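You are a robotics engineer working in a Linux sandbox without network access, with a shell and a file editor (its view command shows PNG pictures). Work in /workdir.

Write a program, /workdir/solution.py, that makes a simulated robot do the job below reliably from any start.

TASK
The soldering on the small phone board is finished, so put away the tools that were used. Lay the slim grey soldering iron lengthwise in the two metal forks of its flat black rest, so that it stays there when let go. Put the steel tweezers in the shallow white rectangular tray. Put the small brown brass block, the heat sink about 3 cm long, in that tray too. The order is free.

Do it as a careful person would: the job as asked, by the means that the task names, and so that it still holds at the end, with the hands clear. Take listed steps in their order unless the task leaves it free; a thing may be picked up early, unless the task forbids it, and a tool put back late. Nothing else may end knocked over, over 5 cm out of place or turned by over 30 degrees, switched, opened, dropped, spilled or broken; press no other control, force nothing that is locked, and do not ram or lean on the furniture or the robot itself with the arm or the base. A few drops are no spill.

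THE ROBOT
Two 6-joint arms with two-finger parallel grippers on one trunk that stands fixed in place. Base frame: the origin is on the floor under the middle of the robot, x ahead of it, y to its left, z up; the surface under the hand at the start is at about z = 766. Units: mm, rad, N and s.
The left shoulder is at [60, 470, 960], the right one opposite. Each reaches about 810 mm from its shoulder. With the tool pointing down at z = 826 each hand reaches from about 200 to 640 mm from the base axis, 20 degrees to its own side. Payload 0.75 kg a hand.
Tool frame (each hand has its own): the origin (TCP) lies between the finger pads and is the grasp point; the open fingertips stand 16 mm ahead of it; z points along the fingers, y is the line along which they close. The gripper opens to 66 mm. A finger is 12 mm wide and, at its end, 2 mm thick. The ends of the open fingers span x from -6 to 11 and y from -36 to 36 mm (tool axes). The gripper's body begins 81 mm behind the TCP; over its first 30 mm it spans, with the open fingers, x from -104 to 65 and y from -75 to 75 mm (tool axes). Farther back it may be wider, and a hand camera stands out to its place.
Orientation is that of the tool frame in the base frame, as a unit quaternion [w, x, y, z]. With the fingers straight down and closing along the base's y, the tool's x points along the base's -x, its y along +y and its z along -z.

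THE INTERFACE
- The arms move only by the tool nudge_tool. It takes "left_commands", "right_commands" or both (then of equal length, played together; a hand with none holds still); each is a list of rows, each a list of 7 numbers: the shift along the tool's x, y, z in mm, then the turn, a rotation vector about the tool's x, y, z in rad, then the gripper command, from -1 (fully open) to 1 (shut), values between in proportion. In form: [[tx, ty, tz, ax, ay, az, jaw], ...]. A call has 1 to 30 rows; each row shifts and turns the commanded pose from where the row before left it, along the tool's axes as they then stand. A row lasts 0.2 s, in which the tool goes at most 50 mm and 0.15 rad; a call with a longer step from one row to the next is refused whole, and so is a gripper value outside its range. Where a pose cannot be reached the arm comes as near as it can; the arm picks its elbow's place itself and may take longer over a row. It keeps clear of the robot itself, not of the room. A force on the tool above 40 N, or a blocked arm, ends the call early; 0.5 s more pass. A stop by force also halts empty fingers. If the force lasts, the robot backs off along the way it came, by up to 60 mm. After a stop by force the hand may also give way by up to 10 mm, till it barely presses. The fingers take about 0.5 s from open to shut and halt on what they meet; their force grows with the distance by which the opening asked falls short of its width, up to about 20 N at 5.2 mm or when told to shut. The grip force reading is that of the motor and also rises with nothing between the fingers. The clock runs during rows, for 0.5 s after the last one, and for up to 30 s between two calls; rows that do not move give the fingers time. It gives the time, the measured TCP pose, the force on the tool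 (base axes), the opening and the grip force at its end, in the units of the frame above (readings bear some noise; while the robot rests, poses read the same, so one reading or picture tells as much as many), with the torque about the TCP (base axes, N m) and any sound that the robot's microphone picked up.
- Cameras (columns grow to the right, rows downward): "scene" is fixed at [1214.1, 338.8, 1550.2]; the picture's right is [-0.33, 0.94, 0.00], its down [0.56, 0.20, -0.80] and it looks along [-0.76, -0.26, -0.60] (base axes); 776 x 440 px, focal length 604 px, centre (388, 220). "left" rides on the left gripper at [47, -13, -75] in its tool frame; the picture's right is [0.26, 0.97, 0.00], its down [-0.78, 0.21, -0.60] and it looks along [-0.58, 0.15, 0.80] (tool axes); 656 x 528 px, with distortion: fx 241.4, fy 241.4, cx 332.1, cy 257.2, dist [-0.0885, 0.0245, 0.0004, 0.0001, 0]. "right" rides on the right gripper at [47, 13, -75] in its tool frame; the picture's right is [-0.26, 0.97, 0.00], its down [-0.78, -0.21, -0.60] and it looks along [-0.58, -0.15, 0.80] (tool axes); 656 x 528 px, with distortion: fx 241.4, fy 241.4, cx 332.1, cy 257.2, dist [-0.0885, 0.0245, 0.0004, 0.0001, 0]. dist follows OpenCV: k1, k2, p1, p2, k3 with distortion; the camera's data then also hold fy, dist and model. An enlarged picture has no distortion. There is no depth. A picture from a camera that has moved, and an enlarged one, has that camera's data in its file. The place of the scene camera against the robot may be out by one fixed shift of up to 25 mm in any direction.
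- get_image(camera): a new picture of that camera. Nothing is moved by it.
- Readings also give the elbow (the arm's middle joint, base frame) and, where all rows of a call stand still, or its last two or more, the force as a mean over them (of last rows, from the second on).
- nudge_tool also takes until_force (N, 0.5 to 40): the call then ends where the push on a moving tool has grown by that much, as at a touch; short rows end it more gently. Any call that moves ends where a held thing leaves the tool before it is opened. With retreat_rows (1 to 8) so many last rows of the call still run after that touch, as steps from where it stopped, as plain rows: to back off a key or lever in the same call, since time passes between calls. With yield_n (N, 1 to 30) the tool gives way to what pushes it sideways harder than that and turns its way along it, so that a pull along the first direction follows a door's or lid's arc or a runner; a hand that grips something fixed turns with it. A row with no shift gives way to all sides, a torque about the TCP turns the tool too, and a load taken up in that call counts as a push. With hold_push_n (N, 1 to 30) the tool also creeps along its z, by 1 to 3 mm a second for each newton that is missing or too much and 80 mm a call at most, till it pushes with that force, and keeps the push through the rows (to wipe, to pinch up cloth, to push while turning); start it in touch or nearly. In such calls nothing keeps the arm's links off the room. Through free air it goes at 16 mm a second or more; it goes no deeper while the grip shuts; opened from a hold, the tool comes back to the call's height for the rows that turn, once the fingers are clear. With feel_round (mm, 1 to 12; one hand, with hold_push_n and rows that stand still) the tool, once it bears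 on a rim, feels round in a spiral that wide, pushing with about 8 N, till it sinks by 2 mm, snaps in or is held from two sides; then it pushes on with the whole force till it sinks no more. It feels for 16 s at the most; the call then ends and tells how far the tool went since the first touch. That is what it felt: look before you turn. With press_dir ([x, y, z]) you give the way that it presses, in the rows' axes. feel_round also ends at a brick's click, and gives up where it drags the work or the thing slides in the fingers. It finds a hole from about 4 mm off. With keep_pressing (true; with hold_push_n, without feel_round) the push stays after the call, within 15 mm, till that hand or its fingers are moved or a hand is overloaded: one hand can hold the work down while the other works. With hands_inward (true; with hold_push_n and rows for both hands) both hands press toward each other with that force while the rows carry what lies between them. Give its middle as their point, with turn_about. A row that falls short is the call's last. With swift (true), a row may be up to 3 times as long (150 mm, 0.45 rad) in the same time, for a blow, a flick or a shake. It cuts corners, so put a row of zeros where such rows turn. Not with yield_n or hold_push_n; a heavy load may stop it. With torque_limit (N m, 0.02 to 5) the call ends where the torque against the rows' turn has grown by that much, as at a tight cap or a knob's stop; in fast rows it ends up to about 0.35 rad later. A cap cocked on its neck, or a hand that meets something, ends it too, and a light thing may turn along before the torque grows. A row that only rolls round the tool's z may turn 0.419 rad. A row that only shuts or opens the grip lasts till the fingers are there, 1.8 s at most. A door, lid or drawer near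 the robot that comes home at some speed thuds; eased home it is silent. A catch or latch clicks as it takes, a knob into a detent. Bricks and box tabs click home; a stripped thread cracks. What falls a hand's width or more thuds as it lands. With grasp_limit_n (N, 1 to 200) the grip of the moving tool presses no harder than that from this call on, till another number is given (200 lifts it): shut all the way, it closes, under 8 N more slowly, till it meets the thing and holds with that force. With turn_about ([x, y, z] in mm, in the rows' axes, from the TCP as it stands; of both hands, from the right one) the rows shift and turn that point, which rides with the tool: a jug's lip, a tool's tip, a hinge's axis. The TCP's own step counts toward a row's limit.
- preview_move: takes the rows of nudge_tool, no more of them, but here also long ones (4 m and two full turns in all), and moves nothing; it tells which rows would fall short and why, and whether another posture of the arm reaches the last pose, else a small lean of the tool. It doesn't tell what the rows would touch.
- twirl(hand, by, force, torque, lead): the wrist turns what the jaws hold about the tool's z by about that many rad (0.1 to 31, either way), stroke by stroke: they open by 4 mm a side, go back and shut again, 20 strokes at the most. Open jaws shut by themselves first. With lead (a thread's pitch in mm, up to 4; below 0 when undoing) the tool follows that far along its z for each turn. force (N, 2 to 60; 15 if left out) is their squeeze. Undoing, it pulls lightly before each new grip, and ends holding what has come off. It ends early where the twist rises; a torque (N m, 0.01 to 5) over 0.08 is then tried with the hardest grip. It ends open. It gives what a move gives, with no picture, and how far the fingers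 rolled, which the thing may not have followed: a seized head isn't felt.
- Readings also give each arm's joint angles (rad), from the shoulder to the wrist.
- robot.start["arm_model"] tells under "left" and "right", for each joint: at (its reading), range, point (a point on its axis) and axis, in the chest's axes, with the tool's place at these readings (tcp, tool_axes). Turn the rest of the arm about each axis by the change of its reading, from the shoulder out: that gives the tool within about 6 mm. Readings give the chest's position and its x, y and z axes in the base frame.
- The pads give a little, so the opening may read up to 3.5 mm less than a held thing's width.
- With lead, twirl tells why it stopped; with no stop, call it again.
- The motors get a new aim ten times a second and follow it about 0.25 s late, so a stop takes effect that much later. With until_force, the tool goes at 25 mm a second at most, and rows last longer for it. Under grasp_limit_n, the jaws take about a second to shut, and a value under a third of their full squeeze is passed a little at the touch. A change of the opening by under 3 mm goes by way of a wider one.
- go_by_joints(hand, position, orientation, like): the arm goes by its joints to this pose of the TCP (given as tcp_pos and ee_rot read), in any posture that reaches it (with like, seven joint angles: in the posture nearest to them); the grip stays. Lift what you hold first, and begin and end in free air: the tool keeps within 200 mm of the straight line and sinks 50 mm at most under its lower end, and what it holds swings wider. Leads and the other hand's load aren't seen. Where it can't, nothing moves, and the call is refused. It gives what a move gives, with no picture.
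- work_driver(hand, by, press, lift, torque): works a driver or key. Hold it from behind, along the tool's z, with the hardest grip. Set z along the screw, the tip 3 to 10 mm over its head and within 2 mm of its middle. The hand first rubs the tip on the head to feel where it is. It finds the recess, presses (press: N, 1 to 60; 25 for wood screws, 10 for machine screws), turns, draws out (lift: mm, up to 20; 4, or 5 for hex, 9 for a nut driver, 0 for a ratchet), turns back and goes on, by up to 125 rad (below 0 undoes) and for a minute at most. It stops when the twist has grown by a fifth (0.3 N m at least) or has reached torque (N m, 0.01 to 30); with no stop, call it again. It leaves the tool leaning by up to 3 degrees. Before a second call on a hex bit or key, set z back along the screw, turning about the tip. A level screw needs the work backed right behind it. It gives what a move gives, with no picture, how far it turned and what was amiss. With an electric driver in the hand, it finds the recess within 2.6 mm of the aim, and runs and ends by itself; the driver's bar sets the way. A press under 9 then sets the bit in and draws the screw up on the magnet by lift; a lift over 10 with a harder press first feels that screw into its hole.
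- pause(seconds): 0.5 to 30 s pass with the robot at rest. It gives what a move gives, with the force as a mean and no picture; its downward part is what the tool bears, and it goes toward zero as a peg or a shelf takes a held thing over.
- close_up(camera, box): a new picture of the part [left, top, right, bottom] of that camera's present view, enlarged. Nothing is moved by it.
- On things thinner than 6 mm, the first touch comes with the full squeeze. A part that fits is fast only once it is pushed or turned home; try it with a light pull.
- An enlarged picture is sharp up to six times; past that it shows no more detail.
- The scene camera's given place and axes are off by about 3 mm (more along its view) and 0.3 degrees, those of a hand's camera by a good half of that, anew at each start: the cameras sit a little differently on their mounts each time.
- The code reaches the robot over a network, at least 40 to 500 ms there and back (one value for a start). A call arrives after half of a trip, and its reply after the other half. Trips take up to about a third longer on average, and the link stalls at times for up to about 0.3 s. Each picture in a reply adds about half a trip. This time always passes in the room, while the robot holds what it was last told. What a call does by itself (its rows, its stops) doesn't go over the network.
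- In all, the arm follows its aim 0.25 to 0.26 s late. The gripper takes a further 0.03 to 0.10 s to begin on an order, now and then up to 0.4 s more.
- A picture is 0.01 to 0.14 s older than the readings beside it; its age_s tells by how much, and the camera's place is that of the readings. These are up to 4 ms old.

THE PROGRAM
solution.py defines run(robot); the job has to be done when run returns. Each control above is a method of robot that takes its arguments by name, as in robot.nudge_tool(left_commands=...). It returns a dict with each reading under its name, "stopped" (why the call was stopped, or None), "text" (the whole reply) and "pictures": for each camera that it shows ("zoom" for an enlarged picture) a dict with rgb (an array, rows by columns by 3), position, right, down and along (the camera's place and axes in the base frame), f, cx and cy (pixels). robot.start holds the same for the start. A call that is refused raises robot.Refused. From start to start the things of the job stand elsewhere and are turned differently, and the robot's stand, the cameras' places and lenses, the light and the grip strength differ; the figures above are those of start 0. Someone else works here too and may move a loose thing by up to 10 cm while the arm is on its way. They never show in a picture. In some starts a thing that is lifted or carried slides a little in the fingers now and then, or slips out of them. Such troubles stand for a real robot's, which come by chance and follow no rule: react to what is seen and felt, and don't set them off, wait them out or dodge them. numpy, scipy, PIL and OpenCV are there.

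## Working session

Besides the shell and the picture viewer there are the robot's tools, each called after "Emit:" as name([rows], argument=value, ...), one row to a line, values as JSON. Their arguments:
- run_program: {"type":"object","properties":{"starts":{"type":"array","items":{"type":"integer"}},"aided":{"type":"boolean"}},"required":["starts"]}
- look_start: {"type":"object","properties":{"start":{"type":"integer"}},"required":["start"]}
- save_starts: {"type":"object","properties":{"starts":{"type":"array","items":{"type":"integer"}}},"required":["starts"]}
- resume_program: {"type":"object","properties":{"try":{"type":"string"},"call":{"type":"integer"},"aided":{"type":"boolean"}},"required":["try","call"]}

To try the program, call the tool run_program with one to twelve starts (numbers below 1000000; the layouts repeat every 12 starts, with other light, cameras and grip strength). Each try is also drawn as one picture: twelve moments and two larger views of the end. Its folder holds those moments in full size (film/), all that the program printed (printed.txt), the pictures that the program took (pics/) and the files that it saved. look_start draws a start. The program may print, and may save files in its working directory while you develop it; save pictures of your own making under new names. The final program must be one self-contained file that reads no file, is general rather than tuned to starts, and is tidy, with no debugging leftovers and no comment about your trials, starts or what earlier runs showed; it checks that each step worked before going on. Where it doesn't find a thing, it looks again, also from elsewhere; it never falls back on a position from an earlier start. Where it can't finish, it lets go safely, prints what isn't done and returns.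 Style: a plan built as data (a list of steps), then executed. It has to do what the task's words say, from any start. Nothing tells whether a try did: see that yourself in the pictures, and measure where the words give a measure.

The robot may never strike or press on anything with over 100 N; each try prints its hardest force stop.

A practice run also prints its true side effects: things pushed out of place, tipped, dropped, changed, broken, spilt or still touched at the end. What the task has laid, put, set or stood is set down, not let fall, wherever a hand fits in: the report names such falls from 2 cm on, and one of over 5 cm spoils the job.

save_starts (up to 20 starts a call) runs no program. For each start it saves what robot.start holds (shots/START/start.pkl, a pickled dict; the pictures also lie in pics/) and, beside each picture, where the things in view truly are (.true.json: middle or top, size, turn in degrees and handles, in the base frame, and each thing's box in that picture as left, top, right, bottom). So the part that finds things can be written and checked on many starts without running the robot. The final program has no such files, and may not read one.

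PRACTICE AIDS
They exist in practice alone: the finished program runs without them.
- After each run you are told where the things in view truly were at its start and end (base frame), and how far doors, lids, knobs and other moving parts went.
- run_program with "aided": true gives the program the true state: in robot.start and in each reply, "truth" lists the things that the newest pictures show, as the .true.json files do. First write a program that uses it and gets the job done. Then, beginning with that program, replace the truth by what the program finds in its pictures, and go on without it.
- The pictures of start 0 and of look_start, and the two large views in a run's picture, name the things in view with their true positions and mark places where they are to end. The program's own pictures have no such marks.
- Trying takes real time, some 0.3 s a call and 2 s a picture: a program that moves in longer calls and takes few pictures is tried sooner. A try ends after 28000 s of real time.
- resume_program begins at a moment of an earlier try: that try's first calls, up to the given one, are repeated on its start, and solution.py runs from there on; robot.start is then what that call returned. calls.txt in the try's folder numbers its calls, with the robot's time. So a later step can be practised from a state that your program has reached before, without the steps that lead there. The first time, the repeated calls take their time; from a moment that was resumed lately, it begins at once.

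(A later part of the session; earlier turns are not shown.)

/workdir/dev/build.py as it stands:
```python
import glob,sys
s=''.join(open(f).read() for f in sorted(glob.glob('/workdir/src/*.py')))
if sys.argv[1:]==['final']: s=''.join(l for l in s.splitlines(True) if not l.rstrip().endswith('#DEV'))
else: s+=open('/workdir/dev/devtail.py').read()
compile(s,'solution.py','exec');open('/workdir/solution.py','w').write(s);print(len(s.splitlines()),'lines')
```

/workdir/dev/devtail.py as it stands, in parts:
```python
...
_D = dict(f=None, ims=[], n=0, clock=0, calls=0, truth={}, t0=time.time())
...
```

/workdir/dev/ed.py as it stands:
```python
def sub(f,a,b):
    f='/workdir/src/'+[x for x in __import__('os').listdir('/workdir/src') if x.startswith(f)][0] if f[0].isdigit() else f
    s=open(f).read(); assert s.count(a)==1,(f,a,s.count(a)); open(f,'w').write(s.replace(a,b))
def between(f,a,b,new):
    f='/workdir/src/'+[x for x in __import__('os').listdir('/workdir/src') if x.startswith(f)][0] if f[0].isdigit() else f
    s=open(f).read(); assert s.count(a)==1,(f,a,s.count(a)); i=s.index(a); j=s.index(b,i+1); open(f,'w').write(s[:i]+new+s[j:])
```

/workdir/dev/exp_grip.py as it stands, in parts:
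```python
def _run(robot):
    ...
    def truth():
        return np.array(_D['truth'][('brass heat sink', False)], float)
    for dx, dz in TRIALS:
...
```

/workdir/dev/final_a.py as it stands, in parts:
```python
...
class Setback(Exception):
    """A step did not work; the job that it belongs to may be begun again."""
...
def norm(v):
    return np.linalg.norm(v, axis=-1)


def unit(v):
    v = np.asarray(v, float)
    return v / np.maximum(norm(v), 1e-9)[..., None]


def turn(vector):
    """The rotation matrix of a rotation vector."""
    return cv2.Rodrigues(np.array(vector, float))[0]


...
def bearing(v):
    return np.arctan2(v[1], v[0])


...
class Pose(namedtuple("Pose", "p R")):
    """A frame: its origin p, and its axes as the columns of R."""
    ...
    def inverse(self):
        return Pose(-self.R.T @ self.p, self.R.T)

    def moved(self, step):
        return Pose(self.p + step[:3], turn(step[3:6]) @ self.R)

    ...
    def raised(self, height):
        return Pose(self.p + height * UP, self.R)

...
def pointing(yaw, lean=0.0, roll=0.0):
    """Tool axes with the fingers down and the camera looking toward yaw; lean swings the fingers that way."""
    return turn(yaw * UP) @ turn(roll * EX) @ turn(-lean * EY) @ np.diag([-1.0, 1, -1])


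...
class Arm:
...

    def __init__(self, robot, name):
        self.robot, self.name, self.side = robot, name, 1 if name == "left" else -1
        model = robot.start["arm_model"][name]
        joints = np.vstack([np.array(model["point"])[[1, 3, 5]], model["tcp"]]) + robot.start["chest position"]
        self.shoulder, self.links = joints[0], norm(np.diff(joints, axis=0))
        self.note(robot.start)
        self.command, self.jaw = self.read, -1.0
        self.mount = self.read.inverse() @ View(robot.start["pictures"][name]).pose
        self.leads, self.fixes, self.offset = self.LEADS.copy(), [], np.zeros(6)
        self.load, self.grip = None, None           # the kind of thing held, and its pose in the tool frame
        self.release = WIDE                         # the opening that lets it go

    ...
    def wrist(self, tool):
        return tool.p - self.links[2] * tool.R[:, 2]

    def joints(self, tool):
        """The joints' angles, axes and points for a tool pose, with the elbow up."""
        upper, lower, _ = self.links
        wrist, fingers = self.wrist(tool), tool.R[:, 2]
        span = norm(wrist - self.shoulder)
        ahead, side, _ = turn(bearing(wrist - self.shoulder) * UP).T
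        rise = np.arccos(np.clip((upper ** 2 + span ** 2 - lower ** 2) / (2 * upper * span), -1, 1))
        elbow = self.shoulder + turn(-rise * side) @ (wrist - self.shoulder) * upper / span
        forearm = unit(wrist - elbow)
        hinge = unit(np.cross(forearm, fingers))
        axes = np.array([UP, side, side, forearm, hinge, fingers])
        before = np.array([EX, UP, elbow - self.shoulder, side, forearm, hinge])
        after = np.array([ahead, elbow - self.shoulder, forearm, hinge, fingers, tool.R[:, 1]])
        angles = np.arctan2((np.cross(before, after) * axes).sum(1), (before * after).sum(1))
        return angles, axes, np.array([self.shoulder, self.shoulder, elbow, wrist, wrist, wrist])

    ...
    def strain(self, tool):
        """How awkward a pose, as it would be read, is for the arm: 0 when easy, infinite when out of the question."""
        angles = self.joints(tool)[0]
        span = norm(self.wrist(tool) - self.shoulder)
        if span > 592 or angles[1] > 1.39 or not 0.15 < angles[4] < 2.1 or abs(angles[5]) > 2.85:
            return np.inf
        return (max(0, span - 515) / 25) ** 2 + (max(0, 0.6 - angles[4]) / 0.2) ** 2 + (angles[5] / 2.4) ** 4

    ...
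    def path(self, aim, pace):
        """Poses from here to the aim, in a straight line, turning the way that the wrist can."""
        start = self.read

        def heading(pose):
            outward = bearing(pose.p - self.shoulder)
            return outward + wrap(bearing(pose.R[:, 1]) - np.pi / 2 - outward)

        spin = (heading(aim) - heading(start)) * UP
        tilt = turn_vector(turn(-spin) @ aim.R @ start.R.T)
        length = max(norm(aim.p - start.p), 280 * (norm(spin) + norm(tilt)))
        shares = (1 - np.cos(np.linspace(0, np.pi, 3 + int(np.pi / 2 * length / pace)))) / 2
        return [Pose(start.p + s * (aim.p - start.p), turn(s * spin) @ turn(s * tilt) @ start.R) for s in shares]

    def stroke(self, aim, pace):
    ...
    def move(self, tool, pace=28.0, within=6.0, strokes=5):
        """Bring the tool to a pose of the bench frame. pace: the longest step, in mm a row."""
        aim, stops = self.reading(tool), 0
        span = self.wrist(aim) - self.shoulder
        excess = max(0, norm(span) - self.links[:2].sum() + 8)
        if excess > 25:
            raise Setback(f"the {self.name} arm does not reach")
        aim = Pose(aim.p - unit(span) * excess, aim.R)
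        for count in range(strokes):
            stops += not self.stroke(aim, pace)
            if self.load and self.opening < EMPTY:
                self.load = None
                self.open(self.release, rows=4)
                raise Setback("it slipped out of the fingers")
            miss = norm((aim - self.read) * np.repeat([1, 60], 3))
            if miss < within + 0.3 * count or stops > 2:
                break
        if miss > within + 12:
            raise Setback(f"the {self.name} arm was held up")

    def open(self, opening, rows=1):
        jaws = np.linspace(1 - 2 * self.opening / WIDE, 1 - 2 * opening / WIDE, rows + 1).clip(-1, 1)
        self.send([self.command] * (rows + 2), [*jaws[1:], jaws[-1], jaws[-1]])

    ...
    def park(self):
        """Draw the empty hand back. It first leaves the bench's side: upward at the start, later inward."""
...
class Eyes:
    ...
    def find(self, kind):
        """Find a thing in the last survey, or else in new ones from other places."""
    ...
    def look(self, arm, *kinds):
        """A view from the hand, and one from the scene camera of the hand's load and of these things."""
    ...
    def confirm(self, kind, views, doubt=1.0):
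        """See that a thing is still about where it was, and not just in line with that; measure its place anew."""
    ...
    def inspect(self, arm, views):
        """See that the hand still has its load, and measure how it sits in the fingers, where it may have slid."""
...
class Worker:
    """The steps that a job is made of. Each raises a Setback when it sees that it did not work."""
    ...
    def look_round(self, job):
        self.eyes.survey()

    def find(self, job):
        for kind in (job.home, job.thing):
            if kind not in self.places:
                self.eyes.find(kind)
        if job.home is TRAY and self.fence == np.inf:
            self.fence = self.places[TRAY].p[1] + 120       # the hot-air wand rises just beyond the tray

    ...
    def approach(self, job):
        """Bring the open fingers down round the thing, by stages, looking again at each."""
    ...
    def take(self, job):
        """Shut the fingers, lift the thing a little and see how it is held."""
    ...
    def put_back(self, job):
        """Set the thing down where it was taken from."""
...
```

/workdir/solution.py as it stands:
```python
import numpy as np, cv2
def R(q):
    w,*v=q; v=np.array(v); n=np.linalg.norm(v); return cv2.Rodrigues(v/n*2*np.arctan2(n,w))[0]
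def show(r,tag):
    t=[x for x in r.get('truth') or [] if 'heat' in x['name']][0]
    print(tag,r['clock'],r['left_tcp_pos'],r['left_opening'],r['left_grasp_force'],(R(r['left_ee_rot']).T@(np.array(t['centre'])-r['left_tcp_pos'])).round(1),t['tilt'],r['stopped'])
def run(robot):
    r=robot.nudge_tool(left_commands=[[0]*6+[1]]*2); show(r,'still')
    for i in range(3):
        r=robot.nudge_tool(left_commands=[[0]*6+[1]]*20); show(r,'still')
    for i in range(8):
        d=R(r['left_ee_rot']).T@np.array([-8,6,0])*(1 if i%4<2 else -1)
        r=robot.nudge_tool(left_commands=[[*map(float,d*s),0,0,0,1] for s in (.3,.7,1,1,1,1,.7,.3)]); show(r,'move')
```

```bash
cd /workdir/dev; python3 - <<'EOF'
from ed import *
sub('50','''    def joints(self, tool):''','''    def span(self, tool):
        return norm(self.wrist(tool) - self.shoulder)

    def drawn_in(self, tool, span):
        """The pose, shifted so that the wrist is no farther from the shoulder than span."""
        return Pose(tool.p - unit(self.wrist(tool) - self.shoulder) * max(0, self.span(tool) - span), tool.R)

    def joints(self, tool):''')
sub('50','''        wrist, fingers = self.wrist(tool), tool.R[:, 2]
        span = norm(wrist - self.shoulder)
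''','''        wrist, span, fingers = self.wrist(tool), self.span(tool), tool.R[:, 2]
''')
sub('50','''        angles = self.joints(tool)[0]
        span = norm(self.wrist(tool) - self.shoulder)
''','''        angles, span = self.joints(tool)[0], self.span(tool)
''')
sub('50','''"""Poses from here to the aim, in a straight line, turning the way that the wrist can."""''','''"""Poses from here to the aim, as straight as the arm's reach lets, turning the way that the wrist can."""''')
sub('50','''        return [Pose(start.p + s * (aim.p - start.p), turn(s * spin) @ turn(s * tilt) @ start.R) for s in shares]
''','''        line = [Pose(start.p + s * (aim.p - start.p), turn(s * spin) @ turn(s * tilt) @ start.R) for s in shares]
        spans = np.interp(shares, (0, 1), np.maximum([self.span(start), self.span(aim)], 560))
        return list(map(self.drawn_in, line, spans))
''')
sub('50','''        span = self.wrist(aim) - self.shoulder
        excess = max(0, norm(span) - self.links[:2].sum() + 8)
        if excess > 25:
            raise Setback(f"the {self.name} arm does not reach")
        aim = Pose(aim.p - unit(span) * excess, aim.R)
''','''        if self.span(aim) > self.STRETCH + 30:
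            raise Setback(f"the {self.name} arm does not reach")
        aim = self.drawn_in(aim, self.STRETCH + 6)
''')
sub('50','span > 592 or','span > self.STRETCH or')
sub('50','''
    def __init__(self, robot, name):''','''    STRETCH = 592                                   # the farthest that the wrist works from the shoulder

    def __init__(self, robot, name):''')
EOF
cd ..; cat > dev/exp_shake.py <<'EOF'

def _run(robot):
    worker = Worker(robot); job = JOBS[2]; arm = worker.arms[0]
    def truth():
        return np.array(_D['truth'][('brass heat sink', False)], float)
    def grasp(u, depth, lean):
        pose = worker.places[BLOCK]; out = unit((pose.p - arm.shoulder) * (1, 1, 0))
        fwd, half, width = max([(-EX, 11.6, 18.), (EY, 8.4, 25.), (EX, 12.2, 17.5), (-EY, 8.4, 24.5)], key=lambda o: out @ pose.R @ o[0] + 0.3 * (o[2] in (18, 25)))
        axes = pointing(bearing(pose.R @ fwd), lean * DEG)
        low = pose(fwd * (half - u)) - depth * UP
        tool = Pose(low - axes @ TIP_CORNERS[1], axes)
        rel = pose.inverse() @ tool
        return Grasp(arm, Hold(tuple(rel(PAD)), np.cross(UP, fwd), width, depth, 0), rel)
    fresh = False
    for trial in TRIALS:
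        for _ in range(3):
            try:
                if not fresh:
                    worker.look_round(job); worker.find(job); worker.grasp = grasp(*trial); worker.approach(job); fresh = True
                else:
                    worker.grasp = grasp(*trial)
                    for h in (14, 4):
                        arm.move((worker.places[BLOCK] @ worker.grasp.tool).raised(h), 6, 1.5, strokes=3)
                    worker.eyes.confirm(BLOCK, worker.eyes.look(arm, BLOCK), doubt=1.5)
                    arm.move(worker.places[BLOCK] @ worker.grasp.tool, 3, 0.5, strokes=6)
                break
            except Setback as e:
                print(e); fresh = False
        place, t0 = worker.places[BLOCK], truth()
        tips = (place.inverse() @ arm.tool)(TIP_CORNERS).ravel().round(1)
        opens = []
        try:
            worker.take(job); g0 = arm.grip; opens.append(arm.opening); base = arm.tool; slid = (truth() - t0)[:2]
            side = unit((arm.shoulder - base.p) * (1, 1, 0))
            for k in range(8):
                arm.move(Pose(base.p + side * 50 * (1 - k % 2), base.R), 16, 6, strokes=1); opens.append(arm.opening)
            worker.eyes.inspect(arm, worker.eyes.look(arm))
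            res = ((arm.grip - g0) * [1, 1, 1, 57, 57, 57]).round(1)
            arm.move(place.raised(1) @ arm.grip.inverse(), 4, 1.5, strokes=3)
            arm.load = None; arm.open(worker.grasp.hold.width + OPEN_BY, rows=5)
            arm.move(arm.tool.raised(12), 6, 3, strokes=1)
            d = truth() - t0
            worker.places[BLOCK] = place.moved(np.r_[d[:2], 0, 0, 0, d[3] * DEG])
        except Setback as e:
            res = e; fresh = False
            if arm.load: worker.put_back(job)
        print(worker.grasp.hold.width, trial, tips, *opens, res)
    arm.park()
EOF
python3 dev/build.py; cat dev/exp_shake.py >> solution.py; echo "TRIALS=[(1,2.4,38),(3,2.4,38),(3,1.4,38),(5.5,2.4,38),(5.5,1.4,38),(1,1.4,38)]" >> solution.py
```

```text
1563 lines
```

Emit:
run_program(starts=[129,124], aided=true)

```text
start 129: the program ran to its end; ended at 508 s after 219 calls; force stops 0; side effects: none; picture: runs/029_start129/film.png
truly, at the start (base frame, mm): soldering iron middle [362.0, -36.0, 776.0], turned -27.0 degrees; iron rest top [446.0, -51.0, 803.0], turned 150.0 degrees; steel tweezers middle [411.0, 149.0, 775.0], turned 173.0 degrees; parts tray top [460.0, 220.0, 770.0], turned -92.0 degrees; brass heat sink middle [600.0, 111.0, 774.0], turned -103.0 degrees; hot air wand middle [382.0, 381.0, 902.0], turned -96.0 degrees; red test plug middle [380.0, 332.0, 811.0], turned -99.0 degrees; black test plug middle [371.0, 342.0, 805.0], turned -99.0 degrees; meter range dial middle [424.0, 343.0, 802.0], turned to -0.0 degrees (shut -120.0, open 120.0); meter max button middle [458.0, 312.0, 802.0], slid to -0.0 (shut 0.0, open 2.0); tweezer leaf middle [402.0, 151.0, 775.0], turned to -0.0 degrees (shut 0.0, open 10.0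); parts tray middle [460.0, 220.0, 774.0], turned -90.0 degrees; multimeter middle [457.0, 336.0, 781.0], turned -99.0 degrees; iron temperature knob middle [351.0, 463.0, 849.0], turned to 0.0 degrees (shut -120.0, open 120.0); meter hold button middle [466.0, 363.0, 798.0], slid to -0.0 (shut 0.0, open 2.0); iron switch middle [354.0, 461.0, 801.0], slid to -0.0 (shut 0.0, open 12.0)
truly, at the end (base frame, mm): soldering iron middle [362.0, -36.0, 776.0], turned -27.0 degrees; iron rest top [446.0, -51.0, 803.0], turned 150.0 degrees; steel tweezers middle [411.0, 149.0, 775.0], turned 173.0 degrees; parts tray top [460.0, 220.0, 770.0], turned -92.0 degrees; brass heat sink middle [571.0, 136.0, 774.0], turned -103.0 degrees; hot air wand middle [382.0, 381.0, 902.0], turned -96.0 degrees; red test plug middle [380.0, 332.0, 811.0], turned -99.0 degrees; glue cap middle [334.0, -259.0, 767.0], turned -93.0 degrees; black test plug middle [371.0, 342.0, 805.0], turned -99.0 degrees; glue tube middle [392.0, -262.0, 775.0], turned -93.0 degrees; gold usb-c plug middle [388.0, -297.0, 763.0], turned -96.0 degrees; tweezer leaf middle [402.0, 151.0, 775.0], turned to -0.0 degrees (shut 0.0, open 10.0); charging port board middle [392.0, -318.0, 760.0], turned -90.0 degrees; black usb-c plug middle [411.0, -238.0, 763.0], turned -86.0 degrees; meter range dial middle [424.0, 343.0, 802.0], turned to -0.0 degrees (shut -120.0, open 120.0); iron temperature knob middle [351.0, 463.0, 849.0], turned to 0.0 degrees (shut -120.0, open 120.0)
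truly, parts that move: meter range dial turns from -120 (shut) to 120 (open) degrees: -0 at the start, -0 to -0 on the way, -0 at the end; meter max button slides from 0 (shut) to 2 (open) mm: -0 at the start, -0 to -0 on the way, -0 at the end; tweezer leaf turns from 0 (shut) to 10 (open) degrees: -0 at the start, -0 to -0 on the way, -0 at the end; iron temperature knob turns from -120 (shut) to 120 (open) degrees: 0 at the start, 0 to 0 on the way, 0 at the end; meter hold button slides from 0 (shut) to 2 (open) mm: -0 at the start, -0 to -0 on the way, -0 at the end; iron switch slides from 0 (shut) to 12 (open) mm: -0 at the start, -0 to -0 on the way, -0 at the end; uv torch button slides from 0 (shut) to 2 (open) mm: -0 at the start, -0 to -0 on the way, -0 at the end
25.0 (1, 2.4, 38) [ 0.1 15.   3.6 -0.1  7.  -2. ] 23.8 it slipped out of the fingers
25.0 (3, 2.4, 38) [-0.6 13.4  3.3 -0.4  5.6 -2.5] 23.6 23.6 23.6 23.6 23.6 23.6 23.6 23.6 23.6 [ 0.2  0.  -0.   0.  -0.1 -0.3]
25.0 (3, 1.4, 38) [-0.8 13.6  5.2 -0.6  5.8 -0.7] 23.8 23.8 23.8 23.8 23.8 23.8 23.8 23.8 23.8 [-0.5 -0.   0.2  0.  -0.1 -0.4]
25.0 (5.5, 2.4, 38) [-0.2 11.1  3.8 -0.1  3.3 -2.1] 23.6 23.6 23.6 23.6 23.6 23.6 23.6 23.6 23.6 [ 0.1  0.  -0.2 -0.   0.1 -0.2]
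25.0 (5.5, 1.4, 38) [-0.2 10.6  5.  -0.1  2.9 -0.9] 23.8 23.8 23.8 23.8 23.8 23.8 23.8 23.8 23.8 [ 0.1  0.  -0.3  0.  -0.1  0. ]
25.0 (1, 1.4, 38) [-0.2 15.1  4.9  0.   7.4 -1.1] 23.6 23.5 23.5 23.5 23.8 23.8 23.8 23.8 23.8 [-0.1  0.   0.2 -0.  -1.5  0.7]

start 124: the program ran to its end; ended at 440 s after 190 calls; force stops 0; side effects: none; picture: runs/029_start124/film.png
truly, at the start (base frame, mm): soldering iron middle [362.0, -36.0, 776.0], turned -27.0 degrees; iron rest top [446.0, -51.0, 803.0], turned 150.0 degrees; steel tweezers middle [411.0, 148.0, 775.0], turned 173.0 degrees; parts tray top [460.0, 220.0, 770.0], turned -92.0 degrees; brass heat sink middle [592.0, 126.0, 774.0], turned 161.0 degrees; iron rest middle [458.0, -58.0, 800.0], turned -119.0 degrees; dirty usb cable middle [454.0, -117.0, 771.0]; round opening pick middle [445.0, -150.0, 770.0], turned -90.0 degrees; red backing film middle [465.0, -140.0, 770.0], turned -90.0 degrees; hot air wand middle [382.0, 381.0, 902.0], turned -96.0 degrees; sim holder middle [400.0, 74.0, 772.0], turned -83.0 degrees; shield can middle [424.0, 66.0, 772.0], turned -83.0 degrees; brown usb-c plug middle [495.0, -168.0, 769.0], turned -76.0 degrees; black usb-c plug middle [411.0, -238.0, 763.0], turned -86.0 degrees; cable tag middle [395.0, -245.0, 762.0], turned -90.0 degrees; glue cap middle [334.0, -259.0, 767.0], turned -93.0 degrees
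truly, at the end (base frame, mm): soldering iron middle [362.0, -36.0, 776.0], turned -27.0 degrees; iron rest top [446.0, -51.0, 803.0], turned 150.0 degrees; steel tweezers middle [411.0, 148.0, 775.0], turned 173.0 degrees; parts tray top [460.0, 220.0, 770.0], turned -92.0 degrees; brass heat sink middle [590.0, 123.0, 774.0], turned 157.0 degrees; hot air wand middle [382.0, 381.0, 902.0], turned -96.0 degrees; red test plug middle [381.0, 332.0, 811.0], turned -99.0 degrees; black test plug middle [371.0, 342.0, 805.0], turned -99.0 degrees; glue cap middle [334.0, -259.0, 767.0], turned -93.0 degrees; glue tube middle [392.0, -262.0, 775.0], turned -93.0 degrees; tweezer leaf middle [402.0, 150.0, 775.0], turned to -0.0 degrees (shut 0.0, open 10.0); meter range dial middle [424.0, 343.0, 802.0], turned to -0.0 degrees (shut -120.0, open 120.0); gold usb-c plug middle [388.0, -297.0, 763.0], turned -96.0 degrees; black usb-c plug middle [411.0, -238.0, 763.0], turned -86.0 degrees; charging port board middle [392.0, -318.0, 760.0], turned -90.0 degrees; sim holder middle [400.0, 74.0, 772.0], turned -83.0 degrees
truly, parts that move: iron temperature knob turns from -120 (shut) to 120 (open) degrees: 0 at the start, 0 to 0 on the way, 0 at the end; meter range dial turns from -120 (shut) to 120 (open) degrees: -0 at the start, -0 to -0 on the way, -0 at the end; tweezer leaf turns from 0 (shut) to 10 (open) degrees: -0 at the start, -0 to -0 on the way, -0 at the end; meter max button slides from 0 (shut) to 2 (open) mm: -0 at the start, -0 to -0 on the way, -0 at the end; uv torch button slides from 0 (shut) to 2 (open) mm: -0 at the start, -0 to -0 on the way, -0 at the end
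18.0 (1, 2.4, 38) [-18.4  -0.5   3.5 -10.7  -0.7  -2.4] 17.1 17.1 17.1 17.1 17.1 17.1 17.1 17.1 17.1 [ 0.   0.   0.2 -0.  -0.2 -0.5]
18.0 (3, 2.4, 38) [-17.   -0.2   4.4  -9.3  -0.4  -1.6] 17.1 17.1 17.1 17.1 17.1 17.1 17.1 17.1 17.1 [-0.1  0.   0.2 -0.  -0.3 -0.6]
18.0 (3, 1.4, 38) [-16.2   1.    4.7  -8.5   0.8  -1.3] 17.1 17.1 17.1 17.1 17.1 17.1 17.1 17.1 17.1 [-0.   0.   0.1 -0.   0.1 -0. ]
18.0 (5.5, 2.4, 38) [-14.   -0.2   3.4  -6.4  -0.4  -2.6] 16.8 16.8 16.8 16.8 16.8 16.8 16.8 16.8 16.8 [-0.2 -0.   0.2 -0.  -0.3 -0.8]
18.0 (5.5, 1.4, 38) [-13.5   0.8   4.6  -5.8   0.6  -1.4] 16.8 16.8 16.8 16.8 16.8 16.8 16.8 16.8 16.8 [-0.1  0.   0.2 -0.  -0.5 -0.8]
18.0 (1, 1.4, 38) [-17.2   0.5   4.8  -9.5   0.3  -1.2] 17.1 17.1 17.1 17.1 17.1 17.1 17.1 17.1 17.1 [-0.1  0.   0.2 -0.  -0.4 -0.1]
```

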